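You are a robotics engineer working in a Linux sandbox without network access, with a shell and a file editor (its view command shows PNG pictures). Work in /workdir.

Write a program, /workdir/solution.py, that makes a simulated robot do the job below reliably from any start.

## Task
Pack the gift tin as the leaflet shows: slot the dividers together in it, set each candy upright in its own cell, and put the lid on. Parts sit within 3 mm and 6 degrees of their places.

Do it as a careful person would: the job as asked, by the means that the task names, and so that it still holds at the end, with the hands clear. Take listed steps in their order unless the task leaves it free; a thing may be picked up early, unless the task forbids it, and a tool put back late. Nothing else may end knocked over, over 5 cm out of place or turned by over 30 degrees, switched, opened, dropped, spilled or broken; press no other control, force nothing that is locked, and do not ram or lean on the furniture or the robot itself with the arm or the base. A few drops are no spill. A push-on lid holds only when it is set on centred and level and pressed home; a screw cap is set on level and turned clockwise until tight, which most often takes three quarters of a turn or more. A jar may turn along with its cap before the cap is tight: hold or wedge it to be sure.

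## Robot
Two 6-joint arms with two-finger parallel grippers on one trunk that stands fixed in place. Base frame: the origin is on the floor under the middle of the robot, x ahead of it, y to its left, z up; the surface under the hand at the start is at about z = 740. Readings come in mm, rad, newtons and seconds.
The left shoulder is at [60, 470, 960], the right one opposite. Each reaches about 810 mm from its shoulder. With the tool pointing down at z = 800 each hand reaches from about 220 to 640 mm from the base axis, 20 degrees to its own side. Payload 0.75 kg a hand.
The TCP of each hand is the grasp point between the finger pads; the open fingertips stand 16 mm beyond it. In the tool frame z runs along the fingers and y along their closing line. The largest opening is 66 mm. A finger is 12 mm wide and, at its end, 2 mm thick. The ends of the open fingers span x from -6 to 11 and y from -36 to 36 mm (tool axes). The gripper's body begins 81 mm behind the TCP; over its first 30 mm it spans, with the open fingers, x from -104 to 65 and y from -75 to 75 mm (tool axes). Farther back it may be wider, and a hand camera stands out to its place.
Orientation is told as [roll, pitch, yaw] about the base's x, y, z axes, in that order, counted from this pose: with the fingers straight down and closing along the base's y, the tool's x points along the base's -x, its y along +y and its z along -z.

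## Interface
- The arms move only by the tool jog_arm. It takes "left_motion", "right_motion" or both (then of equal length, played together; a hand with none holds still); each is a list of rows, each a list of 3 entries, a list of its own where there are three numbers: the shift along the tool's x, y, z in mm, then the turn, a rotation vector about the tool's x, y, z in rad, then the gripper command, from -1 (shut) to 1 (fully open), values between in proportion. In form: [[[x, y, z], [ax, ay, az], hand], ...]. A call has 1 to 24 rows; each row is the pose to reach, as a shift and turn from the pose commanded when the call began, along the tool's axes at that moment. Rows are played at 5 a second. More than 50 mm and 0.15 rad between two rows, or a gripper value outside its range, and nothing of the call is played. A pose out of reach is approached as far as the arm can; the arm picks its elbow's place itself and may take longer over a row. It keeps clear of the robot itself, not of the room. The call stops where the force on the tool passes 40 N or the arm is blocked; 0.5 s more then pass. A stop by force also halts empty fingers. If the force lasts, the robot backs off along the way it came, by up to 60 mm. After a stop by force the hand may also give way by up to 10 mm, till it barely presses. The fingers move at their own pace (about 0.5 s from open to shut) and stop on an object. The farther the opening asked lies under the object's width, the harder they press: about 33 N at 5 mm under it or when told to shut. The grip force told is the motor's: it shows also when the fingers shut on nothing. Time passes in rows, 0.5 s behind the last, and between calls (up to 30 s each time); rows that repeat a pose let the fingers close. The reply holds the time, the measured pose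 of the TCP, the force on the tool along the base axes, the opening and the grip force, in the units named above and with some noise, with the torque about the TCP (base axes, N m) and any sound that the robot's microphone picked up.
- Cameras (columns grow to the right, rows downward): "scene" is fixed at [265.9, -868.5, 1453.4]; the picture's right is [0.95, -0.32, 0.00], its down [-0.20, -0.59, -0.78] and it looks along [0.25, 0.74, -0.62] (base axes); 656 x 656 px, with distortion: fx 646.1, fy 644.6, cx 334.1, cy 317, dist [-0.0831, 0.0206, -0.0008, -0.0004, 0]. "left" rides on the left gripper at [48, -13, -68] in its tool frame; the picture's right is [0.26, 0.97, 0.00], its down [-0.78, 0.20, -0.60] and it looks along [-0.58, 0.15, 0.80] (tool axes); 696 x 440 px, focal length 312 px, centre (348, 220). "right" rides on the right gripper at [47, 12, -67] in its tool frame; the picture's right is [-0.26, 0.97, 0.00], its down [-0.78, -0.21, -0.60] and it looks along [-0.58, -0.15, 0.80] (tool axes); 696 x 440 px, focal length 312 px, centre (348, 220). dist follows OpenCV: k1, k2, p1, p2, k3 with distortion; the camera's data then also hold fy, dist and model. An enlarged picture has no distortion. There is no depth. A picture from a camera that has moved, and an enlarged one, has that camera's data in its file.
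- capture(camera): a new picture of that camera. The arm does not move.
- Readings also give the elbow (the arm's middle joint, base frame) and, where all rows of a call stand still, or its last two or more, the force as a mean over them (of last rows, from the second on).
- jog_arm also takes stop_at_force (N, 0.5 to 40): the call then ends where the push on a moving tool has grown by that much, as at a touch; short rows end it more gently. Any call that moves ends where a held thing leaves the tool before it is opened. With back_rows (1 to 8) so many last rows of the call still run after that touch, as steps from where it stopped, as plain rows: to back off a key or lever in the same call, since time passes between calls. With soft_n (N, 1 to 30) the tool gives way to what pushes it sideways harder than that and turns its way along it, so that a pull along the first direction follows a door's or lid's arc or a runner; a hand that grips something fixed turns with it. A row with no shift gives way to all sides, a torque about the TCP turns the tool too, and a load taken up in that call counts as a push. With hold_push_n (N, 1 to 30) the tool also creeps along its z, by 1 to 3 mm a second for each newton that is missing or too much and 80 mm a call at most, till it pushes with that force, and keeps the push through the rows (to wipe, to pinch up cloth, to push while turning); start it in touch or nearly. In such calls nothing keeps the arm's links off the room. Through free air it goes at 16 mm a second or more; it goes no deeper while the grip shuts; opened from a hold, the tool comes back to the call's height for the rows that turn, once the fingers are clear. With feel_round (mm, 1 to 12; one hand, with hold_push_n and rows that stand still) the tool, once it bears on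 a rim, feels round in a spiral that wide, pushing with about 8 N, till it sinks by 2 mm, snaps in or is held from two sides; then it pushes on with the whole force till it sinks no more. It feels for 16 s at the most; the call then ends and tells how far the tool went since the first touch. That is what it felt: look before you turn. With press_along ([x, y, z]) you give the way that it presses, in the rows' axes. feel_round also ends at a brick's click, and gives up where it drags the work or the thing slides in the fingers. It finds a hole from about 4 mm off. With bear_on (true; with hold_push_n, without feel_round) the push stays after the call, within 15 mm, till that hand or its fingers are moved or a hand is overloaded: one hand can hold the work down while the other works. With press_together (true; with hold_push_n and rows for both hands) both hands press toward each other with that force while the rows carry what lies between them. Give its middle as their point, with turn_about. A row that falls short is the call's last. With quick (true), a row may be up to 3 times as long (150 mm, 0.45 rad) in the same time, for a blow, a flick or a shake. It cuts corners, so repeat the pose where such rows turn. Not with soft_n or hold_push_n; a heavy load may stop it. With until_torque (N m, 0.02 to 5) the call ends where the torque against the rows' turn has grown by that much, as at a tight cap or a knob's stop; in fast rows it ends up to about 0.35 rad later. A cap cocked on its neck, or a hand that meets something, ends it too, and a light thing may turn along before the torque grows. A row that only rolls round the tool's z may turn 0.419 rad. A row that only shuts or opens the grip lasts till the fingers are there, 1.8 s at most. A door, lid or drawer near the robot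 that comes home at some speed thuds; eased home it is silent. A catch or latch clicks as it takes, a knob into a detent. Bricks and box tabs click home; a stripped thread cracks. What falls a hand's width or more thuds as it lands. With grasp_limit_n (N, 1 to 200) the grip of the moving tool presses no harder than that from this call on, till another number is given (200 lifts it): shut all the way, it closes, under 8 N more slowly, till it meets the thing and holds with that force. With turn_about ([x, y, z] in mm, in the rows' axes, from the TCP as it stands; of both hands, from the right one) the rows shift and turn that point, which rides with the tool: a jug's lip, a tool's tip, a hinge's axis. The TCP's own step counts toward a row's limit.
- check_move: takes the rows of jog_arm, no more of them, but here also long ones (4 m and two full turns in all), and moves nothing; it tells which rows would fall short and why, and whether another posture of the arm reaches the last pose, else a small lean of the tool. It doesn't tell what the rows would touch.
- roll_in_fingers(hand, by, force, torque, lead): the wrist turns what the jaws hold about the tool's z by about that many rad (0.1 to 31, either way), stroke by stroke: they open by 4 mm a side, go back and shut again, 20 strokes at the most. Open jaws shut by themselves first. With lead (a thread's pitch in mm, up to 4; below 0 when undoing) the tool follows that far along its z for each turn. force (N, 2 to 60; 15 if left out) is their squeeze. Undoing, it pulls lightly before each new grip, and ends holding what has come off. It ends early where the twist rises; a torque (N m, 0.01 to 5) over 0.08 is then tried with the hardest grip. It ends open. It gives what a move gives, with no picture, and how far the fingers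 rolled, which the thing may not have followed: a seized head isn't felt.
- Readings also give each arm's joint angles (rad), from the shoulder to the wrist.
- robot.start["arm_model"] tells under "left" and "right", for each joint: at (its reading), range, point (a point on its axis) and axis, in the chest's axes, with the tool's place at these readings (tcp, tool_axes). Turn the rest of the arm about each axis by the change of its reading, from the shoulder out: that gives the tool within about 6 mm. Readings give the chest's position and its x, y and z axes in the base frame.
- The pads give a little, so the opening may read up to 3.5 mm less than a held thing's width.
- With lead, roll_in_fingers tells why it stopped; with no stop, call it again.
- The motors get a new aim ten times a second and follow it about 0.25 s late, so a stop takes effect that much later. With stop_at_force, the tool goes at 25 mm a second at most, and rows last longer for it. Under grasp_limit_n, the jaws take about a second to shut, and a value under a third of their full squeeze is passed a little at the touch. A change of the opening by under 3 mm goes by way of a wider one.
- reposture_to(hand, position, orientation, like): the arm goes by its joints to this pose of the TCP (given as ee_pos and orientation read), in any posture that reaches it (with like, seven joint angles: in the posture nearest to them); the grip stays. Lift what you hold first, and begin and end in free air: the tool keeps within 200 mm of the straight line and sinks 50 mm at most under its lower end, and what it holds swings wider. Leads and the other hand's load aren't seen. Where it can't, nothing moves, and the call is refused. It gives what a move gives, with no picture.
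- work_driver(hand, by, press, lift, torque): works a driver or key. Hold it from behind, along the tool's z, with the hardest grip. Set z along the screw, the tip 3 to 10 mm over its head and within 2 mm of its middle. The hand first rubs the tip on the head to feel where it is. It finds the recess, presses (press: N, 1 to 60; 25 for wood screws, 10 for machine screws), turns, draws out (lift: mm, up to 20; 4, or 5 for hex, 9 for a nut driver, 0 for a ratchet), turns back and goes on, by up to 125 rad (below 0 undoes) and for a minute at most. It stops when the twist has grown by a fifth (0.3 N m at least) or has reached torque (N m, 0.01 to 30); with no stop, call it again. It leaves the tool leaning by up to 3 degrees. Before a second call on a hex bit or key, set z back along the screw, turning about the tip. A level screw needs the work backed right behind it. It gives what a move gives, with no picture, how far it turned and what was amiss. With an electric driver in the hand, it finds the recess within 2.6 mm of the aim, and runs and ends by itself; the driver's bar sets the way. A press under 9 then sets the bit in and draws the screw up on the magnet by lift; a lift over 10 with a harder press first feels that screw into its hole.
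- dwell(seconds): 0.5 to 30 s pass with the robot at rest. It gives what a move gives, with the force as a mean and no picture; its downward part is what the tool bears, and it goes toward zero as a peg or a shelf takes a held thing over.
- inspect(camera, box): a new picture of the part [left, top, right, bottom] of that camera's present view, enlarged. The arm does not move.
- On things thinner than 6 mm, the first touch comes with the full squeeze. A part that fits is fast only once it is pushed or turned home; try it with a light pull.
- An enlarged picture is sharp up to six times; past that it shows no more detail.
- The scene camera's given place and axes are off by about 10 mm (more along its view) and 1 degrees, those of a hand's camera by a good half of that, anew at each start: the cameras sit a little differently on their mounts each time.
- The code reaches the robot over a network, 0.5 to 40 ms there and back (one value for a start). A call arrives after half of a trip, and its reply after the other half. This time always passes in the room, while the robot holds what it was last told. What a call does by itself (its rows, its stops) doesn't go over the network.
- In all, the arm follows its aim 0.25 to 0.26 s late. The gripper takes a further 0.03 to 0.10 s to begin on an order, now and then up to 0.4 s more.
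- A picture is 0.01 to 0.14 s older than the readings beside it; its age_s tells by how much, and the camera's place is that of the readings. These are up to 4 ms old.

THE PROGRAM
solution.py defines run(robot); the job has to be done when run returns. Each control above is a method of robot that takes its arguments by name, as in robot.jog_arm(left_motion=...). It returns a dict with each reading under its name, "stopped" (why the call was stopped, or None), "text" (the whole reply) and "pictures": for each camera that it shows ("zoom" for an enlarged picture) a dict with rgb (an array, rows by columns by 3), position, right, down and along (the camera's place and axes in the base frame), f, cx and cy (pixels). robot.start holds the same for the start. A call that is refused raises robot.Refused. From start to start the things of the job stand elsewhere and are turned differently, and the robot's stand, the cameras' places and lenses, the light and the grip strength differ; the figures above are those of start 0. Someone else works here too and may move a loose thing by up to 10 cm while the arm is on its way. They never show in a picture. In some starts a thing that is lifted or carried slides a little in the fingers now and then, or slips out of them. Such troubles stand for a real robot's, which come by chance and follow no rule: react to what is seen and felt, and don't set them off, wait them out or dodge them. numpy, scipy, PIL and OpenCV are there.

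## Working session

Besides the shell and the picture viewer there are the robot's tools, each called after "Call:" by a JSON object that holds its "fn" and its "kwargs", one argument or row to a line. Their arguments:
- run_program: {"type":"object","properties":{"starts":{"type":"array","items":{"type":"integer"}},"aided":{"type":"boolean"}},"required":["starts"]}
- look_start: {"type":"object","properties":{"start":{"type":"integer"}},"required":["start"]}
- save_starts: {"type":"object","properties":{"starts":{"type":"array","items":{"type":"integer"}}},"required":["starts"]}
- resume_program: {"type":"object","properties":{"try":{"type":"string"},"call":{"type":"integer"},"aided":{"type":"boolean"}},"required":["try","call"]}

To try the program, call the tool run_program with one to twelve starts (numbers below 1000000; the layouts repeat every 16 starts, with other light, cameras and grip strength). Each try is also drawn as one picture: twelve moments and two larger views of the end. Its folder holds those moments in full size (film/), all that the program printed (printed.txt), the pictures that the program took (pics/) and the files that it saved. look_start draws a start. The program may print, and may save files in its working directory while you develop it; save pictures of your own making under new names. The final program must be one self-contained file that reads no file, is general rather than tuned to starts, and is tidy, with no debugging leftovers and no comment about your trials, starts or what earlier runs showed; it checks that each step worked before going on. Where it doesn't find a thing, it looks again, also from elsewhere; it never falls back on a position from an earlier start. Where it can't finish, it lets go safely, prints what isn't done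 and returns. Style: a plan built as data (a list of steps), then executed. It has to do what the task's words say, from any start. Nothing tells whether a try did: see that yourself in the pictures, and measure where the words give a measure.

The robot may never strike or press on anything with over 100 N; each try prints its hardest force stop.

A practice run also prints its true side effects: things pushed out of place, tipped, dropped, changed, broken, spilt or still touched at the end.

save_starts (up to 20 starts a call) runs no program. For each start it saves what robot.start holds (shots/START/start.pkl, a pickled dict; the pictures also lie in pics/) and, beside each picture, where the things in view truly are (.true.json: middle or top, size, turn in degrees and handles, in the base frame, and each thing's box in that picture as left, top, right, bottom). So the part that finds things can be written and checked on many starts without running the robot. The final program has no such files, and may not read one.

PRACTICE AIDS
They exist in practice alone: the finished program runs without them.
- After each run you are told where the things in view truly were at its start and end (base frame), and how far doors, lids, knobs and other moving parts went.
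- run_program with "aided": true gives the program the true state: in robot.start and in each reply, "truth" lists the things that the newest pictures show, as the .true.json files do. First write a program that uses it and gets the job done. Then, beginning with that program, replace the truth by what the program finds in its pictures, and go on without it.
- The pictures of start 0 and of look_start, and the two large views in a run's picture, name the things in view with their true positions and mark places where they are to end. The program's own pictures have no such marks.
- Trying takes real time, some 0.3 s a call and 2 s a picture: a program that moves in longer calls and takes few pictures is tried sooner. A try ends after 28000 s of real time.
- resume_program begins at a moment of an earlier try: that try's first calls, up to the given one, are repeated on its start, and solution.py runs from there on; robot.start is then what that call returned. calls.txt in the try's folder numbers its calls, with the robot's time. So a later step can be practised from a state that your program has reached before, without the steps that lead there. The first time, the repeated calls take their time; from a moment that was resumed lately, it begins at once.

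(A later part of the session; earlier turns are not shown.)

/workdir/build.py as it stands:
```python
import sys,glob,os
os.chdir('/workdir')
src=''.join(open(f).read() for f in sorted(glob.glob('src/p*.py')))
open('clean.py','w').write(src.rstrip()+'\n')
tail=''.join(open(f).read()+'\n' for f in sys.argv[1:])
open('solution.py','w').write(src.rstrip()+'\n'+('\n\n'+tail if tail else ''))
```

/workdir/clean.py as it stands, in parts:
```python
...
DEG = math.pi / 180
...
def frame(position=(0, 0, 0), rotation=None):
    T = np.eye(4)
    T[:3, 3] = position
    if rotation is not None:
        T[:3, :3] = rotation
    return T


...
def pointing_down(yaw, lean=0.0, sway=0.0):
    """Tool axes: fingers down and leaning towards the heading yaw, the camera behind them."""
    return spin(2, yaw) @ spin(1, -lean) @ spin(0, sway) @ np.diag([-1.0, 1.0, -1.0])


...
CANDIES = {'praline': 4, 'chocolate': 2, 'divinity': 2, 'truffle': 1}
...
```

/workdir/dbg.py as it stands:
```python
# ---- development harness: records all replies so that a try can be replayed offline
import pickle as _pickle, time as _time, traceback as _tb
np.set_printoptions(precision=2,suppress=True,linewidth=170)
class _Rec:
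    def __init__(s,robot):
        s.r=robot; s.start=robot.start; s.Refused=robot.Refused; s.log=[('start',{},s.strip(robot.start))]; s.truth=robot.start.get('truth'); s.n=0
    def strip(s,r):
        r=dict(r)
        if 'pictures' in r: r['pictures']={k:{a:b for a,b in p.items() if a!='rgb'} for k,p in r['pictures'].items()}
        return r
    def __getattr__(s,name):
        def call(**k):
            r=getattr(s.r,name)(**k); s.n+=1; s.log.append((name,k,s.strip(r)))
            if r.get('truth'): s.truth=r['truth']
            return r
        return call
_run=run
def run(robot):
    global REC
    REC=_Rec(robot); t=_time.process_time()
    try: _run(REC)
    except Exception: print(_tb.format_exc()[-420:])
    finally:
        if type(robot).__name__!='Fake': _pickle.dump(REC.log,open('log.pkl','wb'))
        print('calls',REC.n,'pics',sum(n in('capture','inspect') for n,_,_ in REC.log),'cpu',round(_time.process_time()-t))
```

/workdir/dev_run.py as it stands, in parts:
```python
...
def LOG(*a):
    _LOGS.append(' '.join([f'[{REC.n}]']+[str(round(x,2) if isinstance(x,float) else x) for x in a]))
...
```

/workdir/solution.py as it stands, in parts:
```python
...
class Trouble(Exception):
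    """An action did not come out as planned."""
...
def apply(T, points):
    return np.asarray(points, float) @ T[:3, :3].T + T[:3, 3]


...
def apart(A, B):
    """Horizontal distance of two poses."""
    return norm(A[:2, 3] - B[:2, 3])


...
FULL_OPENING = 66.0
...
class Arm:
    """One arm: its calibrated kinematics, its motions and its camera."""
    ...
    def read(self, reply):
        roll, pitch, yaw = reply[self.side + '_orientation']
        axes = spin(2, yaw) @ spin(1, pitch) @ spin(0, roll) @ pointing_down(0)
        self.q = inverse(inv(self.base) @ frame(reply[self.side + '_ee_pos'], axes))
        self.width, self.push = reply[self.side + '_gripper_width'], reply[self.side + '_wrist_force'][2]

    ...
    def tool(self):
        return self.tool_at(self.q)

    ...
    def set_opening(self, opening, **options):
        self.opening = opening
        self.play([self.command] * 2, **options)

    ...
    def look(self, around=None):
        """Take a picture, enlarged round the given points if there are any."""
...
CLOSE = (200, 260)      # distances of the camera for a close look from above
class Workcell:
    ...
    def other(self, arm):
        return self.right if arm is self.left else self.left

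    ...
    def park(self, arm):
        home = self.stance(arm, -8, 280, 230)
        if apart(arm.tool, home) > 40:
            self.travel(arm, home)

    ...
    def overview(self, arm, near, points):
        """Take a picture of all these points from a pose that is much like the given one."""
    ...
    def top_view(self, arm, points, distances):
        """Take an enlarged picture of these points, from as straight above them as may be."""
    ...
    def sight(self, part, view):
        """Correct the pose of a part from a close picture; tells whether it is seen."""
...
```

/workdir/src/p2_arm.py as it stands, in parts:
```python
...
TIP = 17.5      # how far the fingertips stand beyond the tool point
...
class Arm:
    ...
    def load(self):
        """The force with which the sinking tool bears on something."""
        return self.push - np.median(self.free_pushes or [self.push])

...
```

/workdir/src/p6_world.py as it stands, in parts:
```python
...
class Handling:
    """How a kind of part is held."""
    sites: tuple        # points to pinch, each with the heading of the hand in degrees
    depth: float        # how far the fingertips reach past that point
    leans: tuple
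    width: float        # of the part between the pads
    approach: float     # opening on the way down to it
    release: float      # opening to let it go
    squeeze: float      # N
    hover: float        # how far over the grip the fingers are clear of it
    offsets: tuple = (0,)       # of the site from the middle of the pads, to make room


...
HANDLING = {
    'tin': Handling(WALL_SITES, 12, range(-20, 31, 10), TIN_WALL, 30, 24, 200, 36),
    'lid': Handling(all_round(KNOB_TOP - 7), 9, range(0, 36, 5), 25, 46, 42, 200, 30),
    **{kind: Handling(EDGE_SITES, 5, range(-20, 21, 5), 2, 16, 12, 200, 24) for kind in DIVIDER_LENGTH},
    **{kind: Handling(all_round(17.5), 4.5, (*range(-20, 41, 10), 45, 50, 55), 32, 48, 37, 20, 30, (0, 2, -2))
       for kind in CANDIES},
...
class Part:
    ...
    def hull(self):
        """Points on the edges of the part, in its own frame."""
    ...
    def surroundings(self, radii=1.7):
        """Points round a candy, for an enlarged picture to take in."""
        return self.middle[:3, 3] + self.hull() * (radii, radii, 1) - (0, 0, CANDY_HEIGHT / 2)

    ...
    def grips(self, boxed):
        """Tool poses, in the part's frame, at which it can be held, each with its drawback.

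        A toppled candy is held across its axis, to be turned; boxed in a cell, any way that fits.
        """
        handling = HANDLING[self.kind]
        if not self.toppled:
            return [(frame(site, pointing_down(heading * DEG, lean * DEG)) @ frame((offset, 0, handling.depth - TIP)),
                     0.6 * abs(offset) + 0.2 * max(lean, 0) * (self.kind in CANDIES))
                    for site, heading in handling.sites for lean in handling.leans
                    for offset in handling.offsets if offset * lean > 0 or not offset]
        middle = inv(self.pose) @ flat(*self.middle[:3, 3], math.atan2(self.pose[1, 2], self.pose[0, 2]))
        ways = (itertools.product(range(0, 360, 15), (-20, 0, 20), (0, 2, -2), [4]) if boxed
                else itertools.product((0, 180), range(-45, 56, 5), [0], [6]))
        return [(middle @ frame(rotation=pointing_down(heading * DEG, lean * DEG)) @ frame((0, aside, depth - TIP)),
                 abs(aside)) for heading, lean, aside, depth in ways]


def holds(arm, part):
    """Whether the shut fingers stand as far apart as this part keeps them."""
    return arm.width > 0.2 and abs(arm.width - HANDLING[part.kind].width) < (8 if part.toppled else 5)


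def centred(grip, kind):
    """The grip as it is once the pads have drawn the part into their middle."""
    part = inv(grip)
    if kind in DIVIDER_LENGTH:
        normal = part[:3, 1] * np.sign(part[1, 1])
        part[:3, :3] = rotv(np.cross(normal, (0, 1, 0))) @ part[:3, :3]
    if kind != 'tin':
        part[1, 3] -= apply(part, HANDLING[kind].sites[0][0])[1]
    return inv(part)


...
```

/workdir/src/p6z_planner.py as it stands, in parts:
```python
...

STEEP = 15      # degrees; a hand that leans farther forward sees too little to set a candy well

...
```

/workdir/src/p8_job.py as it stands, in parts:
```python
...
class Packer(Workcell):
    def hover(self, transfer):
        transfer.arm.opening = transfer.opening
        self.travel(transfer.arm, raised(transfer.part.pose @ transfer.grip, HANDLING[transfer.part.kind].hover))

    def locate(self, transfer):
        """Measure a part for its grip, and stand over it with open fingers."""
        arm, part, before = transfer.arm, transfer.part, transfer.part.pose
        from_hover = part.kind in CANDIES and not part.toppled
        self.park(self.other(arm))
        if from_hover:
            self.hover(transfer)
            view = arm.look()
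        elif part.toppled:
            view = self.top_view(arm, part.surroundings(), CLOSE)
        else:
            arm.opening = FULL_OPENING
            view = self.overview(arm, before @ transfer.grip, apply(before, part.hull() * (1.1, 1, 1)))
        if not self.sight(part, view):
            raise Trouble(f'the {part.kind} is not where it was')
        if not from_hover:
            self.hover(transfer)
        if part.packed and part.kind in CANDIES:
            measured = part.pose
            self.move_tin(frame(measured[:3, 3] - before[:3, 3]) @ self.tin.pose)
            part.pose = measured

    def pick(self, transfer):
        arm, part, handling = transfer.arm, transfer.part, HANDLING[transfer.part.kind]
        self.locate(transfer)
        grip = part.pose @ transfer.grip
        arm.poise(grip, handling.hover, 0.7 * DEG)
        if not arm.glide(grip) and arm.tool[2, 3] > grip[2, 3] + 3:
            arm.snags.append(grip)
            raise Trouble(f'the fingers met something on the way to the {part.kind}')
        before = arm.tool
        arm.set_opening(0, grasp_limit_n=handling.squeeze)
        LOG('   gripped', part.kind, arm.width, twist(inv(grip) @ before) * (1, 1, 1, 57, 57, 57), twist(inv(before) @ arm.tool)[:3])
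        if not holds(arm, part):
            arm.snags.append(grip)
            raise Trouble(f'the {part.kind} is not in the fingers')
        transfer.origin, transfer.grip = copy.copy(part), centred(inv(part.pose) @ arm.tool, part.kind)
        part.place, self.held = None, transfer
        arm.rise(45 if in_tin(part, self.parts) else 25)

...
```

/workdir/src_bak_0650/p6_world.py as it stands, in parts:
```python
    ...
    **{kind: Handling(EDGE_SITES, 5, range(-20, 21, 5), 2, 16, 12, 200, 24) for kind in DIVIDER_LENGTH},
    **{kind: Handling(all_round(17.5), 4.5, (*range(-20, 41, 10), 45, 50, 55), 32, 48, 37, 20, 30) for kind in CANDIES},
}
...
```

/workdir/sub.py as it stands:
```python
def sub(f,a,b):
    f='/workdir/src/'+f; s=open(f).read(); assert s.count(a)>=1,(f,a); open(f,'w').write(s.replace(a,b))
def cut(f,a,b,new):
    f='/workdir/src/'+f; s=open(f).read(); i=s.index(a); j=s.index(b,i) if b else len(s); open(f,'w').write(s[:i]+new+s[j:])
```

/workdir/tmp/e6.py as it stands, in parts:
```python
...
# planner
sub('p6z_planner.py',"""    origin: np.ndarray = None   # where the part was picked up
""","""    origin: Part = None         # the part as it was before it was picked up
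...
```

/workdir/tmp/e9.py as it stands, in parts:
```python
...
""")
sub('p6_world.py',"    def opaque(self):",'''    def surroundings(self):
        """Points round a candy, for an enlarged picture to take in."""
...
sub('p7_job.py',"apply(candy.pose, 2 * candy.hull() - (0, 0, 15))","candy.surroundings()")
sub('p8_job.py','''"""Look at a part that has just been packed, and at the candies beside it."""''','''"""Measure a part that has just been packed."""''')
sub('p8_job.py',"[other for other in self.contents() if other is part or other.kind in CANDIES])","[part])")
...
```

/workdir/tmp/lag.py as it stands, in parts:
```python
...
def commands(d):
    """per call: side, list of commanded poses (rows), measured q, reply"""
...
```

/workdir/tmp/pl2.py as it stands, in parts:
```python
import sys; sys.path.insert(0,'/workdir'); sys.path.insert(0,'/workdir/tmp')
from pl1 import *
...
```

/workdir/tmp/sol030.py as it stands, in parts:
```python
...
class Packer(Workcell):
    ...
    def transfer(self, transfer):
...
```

```bash
cd /workdir && cat > tmp/ed1.py <<'EOF'
import sys; sys.path.insert(0,'/workdir')
from sub import *
sub('p6_world.py',"""    offsets: tuple = (0,)       # of the site from the middle of the pads, to make room
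""","")
sub('p6_world.py',"32, 48, 37, 20, 30, (0, 2, -2))","32, 48, 37, 20, 30)")
cut('p6_world.py',"            return [(frame(site","        middle = inv","""            poor_view = 0.2 if self.kind in CANDIES else 0      # for each degree of forward lean
            return [(frame(site, pointing_down(heading * DEG, lean * DEG)) @ frame((0, 0, handling.depth - TIP)),
                     poor_view * max(lean, 0)) for site, heading in handling.sites for lean in handling.leans]
""")
sub('p6_world.py',"range(0, 360, 15), (-20, 0, 20), (0, 2, -2), [4]","range(0, 360, 10), (-20, 0, 20), (0, 2, -2), [4]")
EOF
python tmp/ed1.py && python build.py dev_run.py dbg.py && python tmp/pl2.py | grep -v toppled; cat tmp/w2.py | head -50
```

```text
(1, 1) right lean -20 off -0.0 room pick 11.7 goal 1.9 score 45.8 0.2s
     regrip (3, 0) right lean -20 off -0.0 room pick -0.1 goal 1.9 score 39.5
     regrip (0, -3) right lean -20 off -0.0 room pick -0.1 goal 1.9 score 39.6
(1, -1) right lean -20 off -0.0 room pick 11.7 goal 1.9 score 45.0 0.2s
     regrip (3, 0) right lean -20 off -0.0 room pick -0.1 goal 1.9 score 39.7
     regrip (0, 3) right lean -20 off -0.0 room pick -0.1 goal 1.9 score 39.7
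(-1, 1) right lean -20 off -0.0 room pick 11.7 goal 1.8 score 44.6 0.2s
     regrip (-3, 0) right lean -20 off -0.0 room pick -0.1 goal 1.8 score 39.3
     regrip (0, -3) right lean -20 off -0.0 room pick -0.1 goal 1.8 score 39.4
(-1, -1) right lean 10 off 0.0 room pick 12.1 goal -0.1 score 38.3 0.2s
     regrip (-3, 0) right lean 20 off 0.0 room pick -0.6 goal 2.3 score 35.2
     regrip (0, 3) right lean 20 off 0.0 room pick -0.0 goal 2.3 score 36.5
(1, 0) right lean -0 off 0.0 room pick 13.0 goal 1.7 score 46.2 0.2s
     regrip (3, 0) right lean -0 off 0.0 room pick 0.8 goal 1.7 score 41.8
     regrip (0, 0) right lean -20 off -0.0 room pick 1.7 goal 1.9 score 43.4
(0, 1) right lean -0 off 0.0 room pick 13.0 goal 3.7 score 49.5 0.2s
     regrip (0, 0) right lean -0 off 0.0 room pick 2.7 goal 3.7 score 48.2
     regrip (0, -3) right lean -0 off 0.0 room pick 2.7 goal 3.7 score 48.2
import sys,time; sys.path.insert(0,'/workdir')
from tools import *
from tmp.lay import layout
KIND={'pecan praline':'praline','pecan chocolate':'chocolate','divinity candy':'divinity','foil truffle':'truffle','gift tin':'tin','window lid':'lid','candy tray':'tray','long divider':'long divider','short divider':'short divider'}
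class R: start=pickle.load(open('/workdir/shots/0/start.pkl','rb'))
arms=[Arm(R,s) for s in('left','right')]
def world(s):
    T=layout(s); parts=[]
    for t in T:
        if t['name'] in KIND:
            k=KIND[t['name']]; parts.append(Part(k,flat(*t['centre'][:2],TABLE+(6 if 'divider' in k else 4 if k in CANDIES and t['centre'][2]>757 else 0),np.radians(t['yaw']))))
        if t['name']=='leaflet': parts.append(Part('leaflet',flat(t['centre'][0]-92,t['centre'][1],TABLE)@frame((0,0,0),spin(1,27*DEG))@frame((50,0,0))))
    D=[p for p in parts if 'divider' in p.kind]; c=np.mean([p.pose[:2,3] for p in D],0); parts.append(Part('rack',flat(*c,TABLE,yaw_of(D[0].pose))))
    return parts
JOB=[('long divider',0,.5),('long divider',0,-.5),('short divider',.5,0),('short divider',-.5,0),('praline',-1,1),('praline',-1,0),('praline',1,0),('praline',1,-1),('chocolate',1,1),('chocolate',-1,-1),('divinity',0,1),('divinity',0,-1),('truffle',0,0),('lid',0,0)]
def d(t): return t.arm.side[0]+'%d'%round(np.degrees(math.asin(-t.grip[2,0])))
def sim(parts):
    t0=time.time(); tin=[p for p in parts if p.kind=='tin'][0]; st=stations(tin,arms,parts)[0]; out=[]
    if st is not tin.pose:
        ghost=Part('tin',st)
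        for c in in_the_way(st,parts):
            t=plan_restaging(arms,c,[],parts,[ghost]); out.append('clear:'+(d(t) if t else 'FAIL'))
            if t: c.pose=t.goal
        t=plan_transfer(arms,tin,[st],parts); out.append('tin:'+(d(t) if t else 'FAIL')); tin.pose=st
    for k,i,j in JOB:
        goal=tin.pose@flat(i*CELL[0],j*CELL[1],30 if k=='lid' else 4,90*DEG*(k=='short divider')); G=turned(k,goal)
        cs=[p for p in parts if p.kind==k and not p.packed]
        pre=''
        for _ in range(3):
            t=plan_packing(arms,cs,G,parts)
            if not t: break
            t.part.pose=t.goal
            if apart(t.goal,goal)<1: break
            pre+='*'+d(t)
        if not t: out.append(k[0]+':'+pre+'FAIL'); p=cs[0]; p.pose=goal; p.place=np.eye(4); continue
        t.part.place=np.eye(4); out.append(k[0]+':'+pre+d(t))
        if k in CANDIES and not plan_packing(arms,[t.part],G,parts): out.append('NORESEAT')
    return st[:2,3].round(),round(np.degrees(yaw_of(st))%180),' '.join(out),round(time.time()-t0)
if __name__=='__main__':
  for s in range(int(sys.argv[1]),16,2): print(s,*sim(world(s)),flush=True)
```

```bash
cd /workdir && cat > tmp/ed1.py <<'EOF'
import sys; sys.path.insert(0,'/workdir')
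from sub import *
sub('p6_world.py',"(*range(-20, 41, 10), 45, 50, 55)","(-20, -15, -10, 0, 10, 15, 20, 30, 40, 45, 50, 55)")
sub('p6z_planner.py',"STEEP = 15 ","STEEP = 16 ")
EOF
python tmp/ed1.py && python build.py dev_run.py dbg.py && export OMP_NUM_THREADS=1 OPENBLAS_NUM_THREADS=1 && (python tmp/w2.py 0 > tmp/o1.txt & python tmp/w2.py 1 > tmp/o2.txt; wait; cat tmp/o1.txt tmp/o2.txt)
```

```text
0 [350. -30.] 5 clear:r-10 tin:r0 l:l-15 l:l-5 s:l5 s:l-15 p:r-15 p:r-10 p:r-15 p:r-20 c:r-15 c:r-20 d:r0 d:*r30r-10 t:r-20 l:l25 16
2 [360. -30.] 8 tin:r0 l:l-10 l:l-15 s:l-15 s:l10 p:r-15 p:r-15 p:r-10 p:r-15 c:r-20 c:*r30r-15 d:r-15 d:*r30r0 t:r-20 l:l20 17
4 [360.   0.] 3 clear:r-15 clear:r0 clear:r-20 tin:l20 l:l-15 l:l0 s:l0 s:l-10 p:r-15 p:r10 p:r-15 p:r-15 c:r-15 c:r-20 d:r0 d:r-20 t:r-20 l:l15 23
6 [360.   0.] 3 clear:r-20 clear:r0 tin:r30 l:l0 l:l-15 s:l-10 s:l0 p:r-15 p:r-15 p:r10 p:r-15 c:r-20 c:r-15 d:r-20 d:*r-20r0 t:r-10 l:l20 19
8 [360.   0.] 178 clear:r-15 clear:r-20 clear:r0 tin:l-10 l:l-15 l:l0 s:l0 s:l-10 p:r-15 p:r10 p:r-15 p:*r-20r-15 c:r-15 c:r-20 d:r-10 d:r-20 t:r-10 l:l15 20
10 [360.   0.] 12 clear:r-20 tin:l20 l:l-10 l:l0 s:l0 s:l10 p:r-15 p:l-10 p:r-15 p:r-15 c:r-15 c:r-20 d:r0 d:r-20 t:*r30r-15 l:l35 18
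12 [340.  60.] 94 clear:r-20 clear:r0 clear:r-20 tin:l0 l:l0 l:l0 s:l0 s:l0 p:*l40l-15 p:r-20 p:r0 p:*r30r-10 c:r-15 c:*r40l-15 d:l-20 d:r0 t:r15 l:l30 41
14 [360.   0.] 91 clear:r-20 clear:r0 clear:r-10 tin:l20 l:l-10 l:l0 s:l-15 s:l0 p:r-20 p:r-15 p:r0 p:r-15 c:r-20 c:*r45r-15 d:r-15 d:r0 t:r-10 l:l5 21
1 [350. -50.] 2 clear:r0 tin:r10 l:l-10 l:l-20 s:l-20 s:l-15 p:r-15 p:r-15 p:r0 p:r-15 c:r15 c:r-15 d:r-10 d:r-15 t:r-10 l:l35 16
3 [360.   0.] 107 clear:r-20 clear:r0 clear:r0 tin:l0 l:l5 l:l5 s:l0 s:l-10 p:r-15 p:r-15 p:r-10 p:r-20 c:r-15 c:r-15 d:r0 d:r-20 t:r-10 l:l30 21
5 [350.   0.] 87 clear:r0 clear:r-10 tin:r30 l:l-10 l:l0 s:l-10 s:l0 p:l-15 p:r-15 p:r0 p:r-15 c:r-15 c:*r-20r-15 d:r-15 d:*l40r-10 t:r0 l:l10 23
7 [350.  50.] 0 clear:r30 clear:r-20 tin:l-10 l:l0 l:l0 s:l0 s:l0 p:r-10 p:l-10 p:r-15 p:*r30r-20 c:r-10 c:*l40l-15 d:r-15 d:r-20 t:r-15 l:l35 18
9 [360.   0.] 165 clear:r-10 tin:r0 l:l0 l:l10 s:l-15 s:l0 p:r-15 p:r-15 p:r-10 p:r-15 c:r-20 c:*l45l-15 d:r-20 d:r0 t:r-10 l:l20 18
11 [350.  50.] 1 clear:l-20 clear:r-15 tin:l0 l:l0 l:l0 s:l0 s:l0 p:r-10 p:r-10 p:r-15 p:r-20 c:r-10 c:*r-10l15 d:r-15 d:l-20 t:r-15 l:l15 19
13 [360.   0.] 74 tin:r0 l:l-15 l:l0 s:l10 s:l0 p:l-20 p:r-20 p:r-15 p:r-15 c:r-15 c:*r30r-20 d:r-10 d:*r-20r0 t:r-10 l:l20 16
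15 [350.  50.] 0 clear:r-10 clear:r-20 tin:l0 l:l0 l:l0 s:l0 s:l0 p:r-20 p:r-15 p:r-15 p:*l40l15 c:*r40l-15 c:r-10 d:r-20 d:*l40r0 t:r-15 l:l15 20
```

```bash
cd /workdir && ls runs | sed 's/_start.*//' | uniq -c | tail -12; for f in runs/03*/notes.txt runs/02[6-9]*/notes.txt; do grep -v '~' $f | awk -v f=$f '/transfer/{t=$0} /gripped/{g=$1} /arm stopped/{print f, g, substr($0,1,110), "|", substr(t,1,60)}' ; done | sed 's/runs.//; s/.notes.txt//' | awk '!s[$1 $2]++' | head -30
```

```text
      1 025
      2 026
      1 027
      6 028
      2 029
     12 030
      2 031
      2 032
     12 033
      6 034
     12 035
     12 037
030_start20 [555] [556] TROUBLE! the right arm stopped: stopped in row 6 (right hand): the held thing left the tool; the command | [543] transfer right praline [ 355.49 -303.59] -> [421.16 -5
030_start21 [727] [728] TROUBLE! the right arm stopped: stopped in row 6 (right hand): the held thing left the tool; the command | [716] transfer right chocolate [ 310.31 -118.5 ] -> [386.73 
030_start23 [403] [404] TROUBLE! the right arm stopped: stopped in row 6 (right hand): the held thing left the tool; the command | [389] transfer right praline [ 532.38 -159.25] -> [288.67 10
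030_start23 [507] [509] TROUBLE the right arm stopped: stopped in row 13 (right hand): the held thing left the tool; the command | [493] transfer right praline [ 548.25 -160.09] -> [289.26  4
030_start24 [92] [93] TROUBLE! the right arm stopped: stopped in row 5 (right hand): the held thing left the tool; the commande | [80] transfer right praline [366.84  59.51] -> [ 290. -160.]
030_start26 [89] [91] TROUBLE the right arm stopped: stopped in row 5 (right hand): the held thing left the tool; the commanded | [79] transfer right chocolate [434.67  49.45] -> [ 310. -140
030_start27 [354] [448] TROUBLE! the right arm stopped: out of reach | [445] transfer right short divider [ 216.03 -172.95] -> [318
030_start28 [138] [139] TROUBLE! the right arm stopped: stopped in row 5 (right hand): the held thing left the tool; the command | [127] transfer right chocolate [346.36  63.55] -> [ 290. -24
030_start28 [698] [737] TROUBLE! the right arm stopped: out of reach | [726] transfer right chocolate [ 290.72 -238.7 ] -> [286.06 
030_start30 [89] [90] TROUBLE! the right arm stopped: stopped in row 4 (right hand): the held thing left the tool; the commande | [79] transfer right divinity [419.86  46.22] -> [ 430. -220.
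033_start36 [606] [608] TROUBLE the right arm stopped: stopped in row 12 (right hand): the held thing left the tool; the command | [594] transfer right praline [ 356.6 -306.6] -> [421.1  -54.
034_start58 [218] [222] TROUBLE the right arm stopped: out of reach | 
035_start64 [195] [386] TROUBLE the left arm stopped: out of reach | [181] transfer left long divider [437.4  149.19] -> [350.72 
035_start64 [524] [763] TROUBLE the right arm stopped: out of reach | [510] transfer left long divider [431.76 140.51] -> [346.4  
035_start64 [1110] [1203] TROUBLE! Trouble('the left arm stopped: stopped in row 19 (left hand): the held thing left the tool; th | [1099] transfer left long divider [404.87 222.27] -> [346.08
035_start65 [1036] [1041] TROUBLE the right arm stopped: stopped in row 5 (right hand): the held thing left the tool; the command | [1022] transfer right praline [ 413.32 -528.2 ] -> [292.8  -
035_start69 [160] [163] TROUBLE the left arm stopped: stopped in row 5 (left hand): the held thing left the tool; the commanded  | [146] transfer left chocolate [343.18 122.02] -> [490. 200.]
035_start73 [158] [159] TROUBLE! Trouble('the right arm stopped: stopped in row 4 (right hand): the held thing left the tool; th | [146] transfer right divinity [324.99  63.24] -> [ 450. -160
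```

```bash
cd /workdir && ls runs/037_start64 | grep -v state_; grep -il 'crush\|broke\|dent\|squash' runs/*/*.txt 2>/dev/null | grep -v state_ | head; python - <<'EOF'
import pickle,glob,collections
for d in sorted(glob.glob('/workdir/runs/0*')):
    try: L=pickle.load(open(d+'/log.pkl','rb'))
    except Exception: continue
    c=collections.Counter(k.get('grasp_limit_n') for n,k,r in L if 'grasp_limit_n' in k)
    lost=sum('left the tool' in (r.get('stopped') or '') for n,k,r in L)
    if c and (d[-13:-10] if 0 else True): print(d.split('/')[-1],dict(c),'lost',lost,end=' ; ')
EOF
```

```text
calls.txt
film
film.png
log.pkl
notes.txt
pics
printed.txt
solution.pyTraceback (most recent call last):
  File "<stdin>", line 5, in <module>
    self.update(iterable, **kwds)
    ~~~~~~~~~~~^^^^^^^^^^^^^^^^^^
    _count_elements(self, iterable)
    ~~~~~~~~~~~~~~~^^^^^^^^^^^^^^^^
  File "<stdin>", line 5, in <genexpr>
ValueError: too many values to unpack (expected 3)
```

```bash
cd /workdir && python - <<'EOF'
import pickle,glob,collections
G=collections.defaultdict(lambda:[collections.Counter(),0])
for d in sorted(glob.glob('/workdir/runs/0*')):
    try:
        L=pickle.load(open(d+'/log.pkl','rb'))
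        c=collections.Counter(k.get('grasp_limit_n') for n,k,r in L if 'grasp_limit_n' in k)
        lost=sum('left the tool' in (r.get('stopped') or '') for n,k,r in L)
    except Exception: continue
    g=G[d.split('/')[-1][:3]]; g[0]+=c; g[1]+=lost
for k,v in G.items():
    if v[0]: print(k,dict(v[0]),'lost',v[1])
L=pickle.load(open('/workdir/runs/037_start64/log.pkl','rb'))
for i,(n,k,r) in enumerate(L):
    if 'grasp_limit_n' in k: print(i,k['grasp_limit_n'],[(round(x[2]['left_grasp_force'],1),round(x[2]['right_grasp_force'],1),x[2]['right_gripper_width']) for x in L[i:i+3]])
EOF
```

```text
012 {200: 1} lost 0
020 {20: 2, 200: 2} lost 0
021 {200: 5, 20: 2} lost 0
022 {200: 8, 20: 2} lost 0
023 {20: 6, 200: 18} lost 0
026 {200: 7, 20: 2} lost 0
027 {20: 9, 200: 5} lost 0
028 {20: 14, 200: 15} lost 0
030 {20: 91, 200: 56} lost 8
032 {20: 13, 200: 6} lost 0
033 {20: 137, 200: 62} lost 1
034 {20: 46} lost 0
035 {200: 59, 20: 111} lost 4
037 {20: 148, 200: 70} lost 0
125 20 [(0.1, 21.5, 32.8), (0.0, 20.3, 32.8), (0.0, 20.7, 32.8)]
152 200 [(0.0, 20.3, 2.5), (0.1, 20.2, 2.5), (0.1, 20.9, 2.5)]
216 200 [(20.7, 0.0, 66.0), (21.5, 0.1, 66.0), (21.0, 0.1, 66.0)]
280 200 [(21.2, 0.0, 66.0), (21.1, 0.1, 66.0), (20.9, 0.0, 66.0)]
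347 200 [(20.3, 0.0, 66.0), (21.2, 0.0, 66.0), (20.8, 0.3, 66.0)]
401 200 [(20.8, 0.1, 66.0), (21.3, 0.2, 66.0), (20.9, 0.1, 66.0)]
458 20 [(0.1, 20.8, 32.6), (0.0, 21.1, 32.2), (0.1, 20.7, 32.2)]
500 20 [(0.0, 21.4, 33.2), (0.0, 21.6, 33.2), (0.0, 21.5, 33.2)]
534 20 [(0.0, 21.0, 33.3), (0.0, 21.0, 33.3), (0.1, 20.6, 33.3)]
574 20 [(0.1, 20.8, 32.6), (0.0, 20.3, 32.6), (0.0, 20.8, 32.6)]
615 20 [(0.1, 21.0, 32.5), (0.0, 20.9, 32.5), (0.0, 20.7, 32.5)]
656 20 [(0.2, 20.8, 32.6), (0.0, 21.3, 32.4), (0.1, 20.8, 32.3)]
693 20 [(0.0, 20.1, 33.1), (0.0, 21.0, 33.1), (0.0, 21.1, 33.1)]
728 20 [(0.1, 21.0, 33.3), (0.2, 21.0, 33.3), (0.0, 21.3, 33.3)]
767 20 [(0.2, 21.5, 33.0), (0.0, 20.7, 33.0), (0.1, 21.0, 33.0)]Traceback (most recent call last):
  File "<stdin>", line 14, in <module>
KeyError: 'left_grasp_force'
```

```bash
cd /workdir && for x in 035_start69:146 035_start73:146 033_start36:594 035_start65:1022 030_start20:543 030_start24:80 030_start30:79; do r=${x%:*}; c=${x#*:}; grep -v '~' runs/$r/notes.txt | awk -F'[][]' -v c=$c '$2>=c && $2<=c+20' | grep 'transfer\|gripped\|fit ' | head -3| cut -c1-150; done; diff <(grep -n 'Handling(all_round(1' runs/030_start20/solution.py | cut -d: -f2-) <(grep -n 'Handling(all_round(1' runs/033_start36/solution.py| cut -d: -f2-); cat runs/03[357]*/notes.txt | grep 'gripped \(pral\|choc\|divi\|truf\)' | grep -v divider| tr -d '[]' | awk '{print $4,$7}' | python -c "
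import sys,numpy as np
a=np.loadtxt(sys.stdin); print(len(a),'width',np.percentile(a[:,0],[0,1,5,25,50,75,95,100]),'z',np.percentile(a[:,1],[0,1,5,50,95,100]))"
```

```text
[146] transfer left chocolate [343.18 122.02] -> [490. 200.] lean 0 [-0.55  0.79  1.35 -0.03  0.99 -0.57]
[151]    fit chocolate 56 0.93 [ 1.31 -0.32  0.    0.   -0.   -2.92]
[160]    gripped chocolate 33.2 [ 1.   -1.19  0.33 -0.11 -0.03  0.34] [ 0.55 -0.76  1.01]
[146] transfer right divinity [324.99  63.24] -> [ 450. -160.] lean -20 [ 0.81  0.83  1.31 -0.37  1.13 -1.1 ]
[149]    fit divinity 36 0.6 [ 18.93 -10.94  -0.     0.     0.    -2.05]
[158]    gripped divinity 30.1 [-1.53 -0.11  0.21  0.12 -0.17 -0.03] [ 0.33 -0.32 -0.09]
[594]    fit praline 60 1.0 [-0.12  0.59  0.   -0.    0.   -1.65]
[594] transfer right praline [ 356.6 -306.6] -> [421.1  -54.65] lean -10 [ 0.93  0.95  1.02 -0.18  1.19 -1.26]
[596]    fit praline 59 0.98 [-3.25 -0.55 -0.   -0.   -0.    1.51]
[1022] transfer right praline [ 413.32 -528.2 ] -> [292.8  -55.75] lean -10 [0.94 0.67 1.57 0.32 0.93 1.49]
[1027]    fit praline 46 0.77 [ 0.12  1.26 -0.    0.   -0.    1.1 ]
[1036]    gripped praline 32.6 [-0.24  0.82 -0.63 -0.03 -0.45 -0.68] [ 0.28 -0.38  0.22]
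[543]    fit tin 68 0.65 [ 0.32 -0.06 -0.09  0.02 -0.15  0.21]
[543]    fit praline 60 1.0 [-0.23  0.56 -0.   -0.   -0.    0.69]
[543] transfer right praline [ 355.49 -303.59] -> [421.16 -56.28] lean -10 [ 0.93  0.94  1.02 -0.19  1.2  -1.27]
[80] transfer right praline [366.84  59.51] -> [ 290. -160.] lean -20 [0.74 0.53 1.91 0.47 0.88 0.92]
[84]    fit praline 60 1.0 [ 0.62 -1.72 -0.    0.    0.    0.04]
[92]    gripped praline 31.9 [-2.99 -1.08 -1.05  0.02 -0.57 -0.13] [ 1.08  0.76 -0.27]
[79] transfer right divinity [419.86  46.22] -> [ 430. -220.] lean -20 [ 0.78  0.66  1.63 -0.43  0.97 -1.11]
[81]    fit divinity 60 1.0 [-0.03  1.21 -0.   -0.    0.    0.35]
[89]    gripped divinity 30.3 [-0.34  1.44 -0.85 -0.15 -0.2   0.25] [ 0.03 -0.43 -0.84]
1c1
<     **{kind: Handling(all_round(19), 3.5, (*range(-20, 41, 10), 45, 50, 55), 32, 48, 37, 20, 30) for kind in CANDIES},
---
>     **{kind: Handling(all_round(17.5), 4.5, (*range(-20, 41, 10), 45, 50, 55), 32, 48, 37, 20, 30) for kind in CANDIES},
396 width [30.    31.995 32.1   32.4   32.7   33.    33.2   33.4  ] z [-1.84   -1.299  -0.9325  0.03    1.555   2.61  ]
```

```bash
cd /workdir && cat > tmp/ed1.py <<'EOF'
import sys; sys.path.insert(0,'/workdir')
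from sub import *
cut('p8_job.py',"        from_hover = part.kind","        if part.packed and part.kind in CANDIES:\n            measured",'''        from_hover = part.kind in CANDIES and not part.toppled
        self.park(self.other(arm))
        for _ in range(3):
            expected = part.pose
            if from_hover:
                self.hover(transfer)
                view = arm.look()
            elif part.toppled:
                view = self.top_view(arm, part.surroundings(), CLOSE)
            else:
                arm.opening = FULL_OPENING
                view = self.overview(arm, part.pose @ transfer.grip, apply(part.pose, part.hull() * (1.1, 1, 1)))
            if not self.sight(part, view):
                raise Trouble(f'the {part.kind} is not where it was')
            if apart(part.pose, expected) < 8:
                break
        if not from_hover:
            self.hover(transfer)
''')
sub('p8_job.py',"""        if not holds(arm, part):
            arm.snags.append(grip)
            raise Trouble(f'the {part.kind} is not in the fingers')""","""        if not holds(arm, part, 0.3):
            arm.snags.append(grip)
            raise Trouble(f'the {part.kind} is not well in the fingers')""")
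cut('p6_world.py',"def holds(","def centred(",'''def holds(arm, part, firmly=False):
    """Whether the shut fingers stand as far apart as this part keeps them."""
    leeway = 8 if part.toppled else 1.8 if firmly and part.kind in CANDIES else 5
    return arm.width > 0.2 and abs(arm.width - HANDLING[part.kind].width) < leeway


''')
sub('p8_job.py',"holds(arm, part, 0.3)","holds(arm, part, firmly=True)")
sub('p6_world.py',"55), 32, 48, 37, 20, 30)","55), 32.8, 48, 37, 20, 30)")
EOF
python tmp/ed1.py && cat > tmp/inject2.py <<'EOF'
_INJ={}; _play=Arm.play; _pick=Packer.pick
def pick(self,t):
    if 'rng' not in _INJ:
        rng=_INJ['rng']=np.random.default_rng(int(abs(REC.start['left_ee_pos'][0]*10+REC.start['right_ee_pos'][1]*1000)))
        _INJ.update(P=self,n=0,plan=set(rng.integers(1,12,2).tolist())); LOG('INJECT plan',_INJ['plan'])
    _INJ['count']=None; _pick(self,t)
    if t.part.kind in CANDIES:
        _INJ['n']+=1
        if _INJ['n'] in _INJ['plan']: _INJ['count']=int(_INJ['rng'].choice([0,0,1,1,2,3,4,5]))
def play(self,commands,**o):
    P=_INJ.get('P')
    if P and P.held and P.held.arm is self and _INJ.get('count') is not None:
        _INJ['count']-=1
        if _INJ['count']<0:
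            _INJ['count']=None; k=max(1,int(len(commands)*_INJ['rng'].uniform(0.2,1))); _play(self,commands[:k])
            p=(self.tool@inv(P.held.grip))[:3,3]; self.set_opening(41.); kind=P.held.part.kind
            LOG('INJECT',kind,'from',p,'in tin frame',apply(inv(P.tin.pose),p)); raise Trouble('injected slip')
    return _play(self,commands,**o)
Arm.play=play; Packer.pick=pick
EOF
python build.py dev_run.py tmp/inject2.py dbg.py && cp solution.py tmp/sol038.py && python -c "import ast;ast.parse(open('solution.py').read())"
```

```text
(no output)
```

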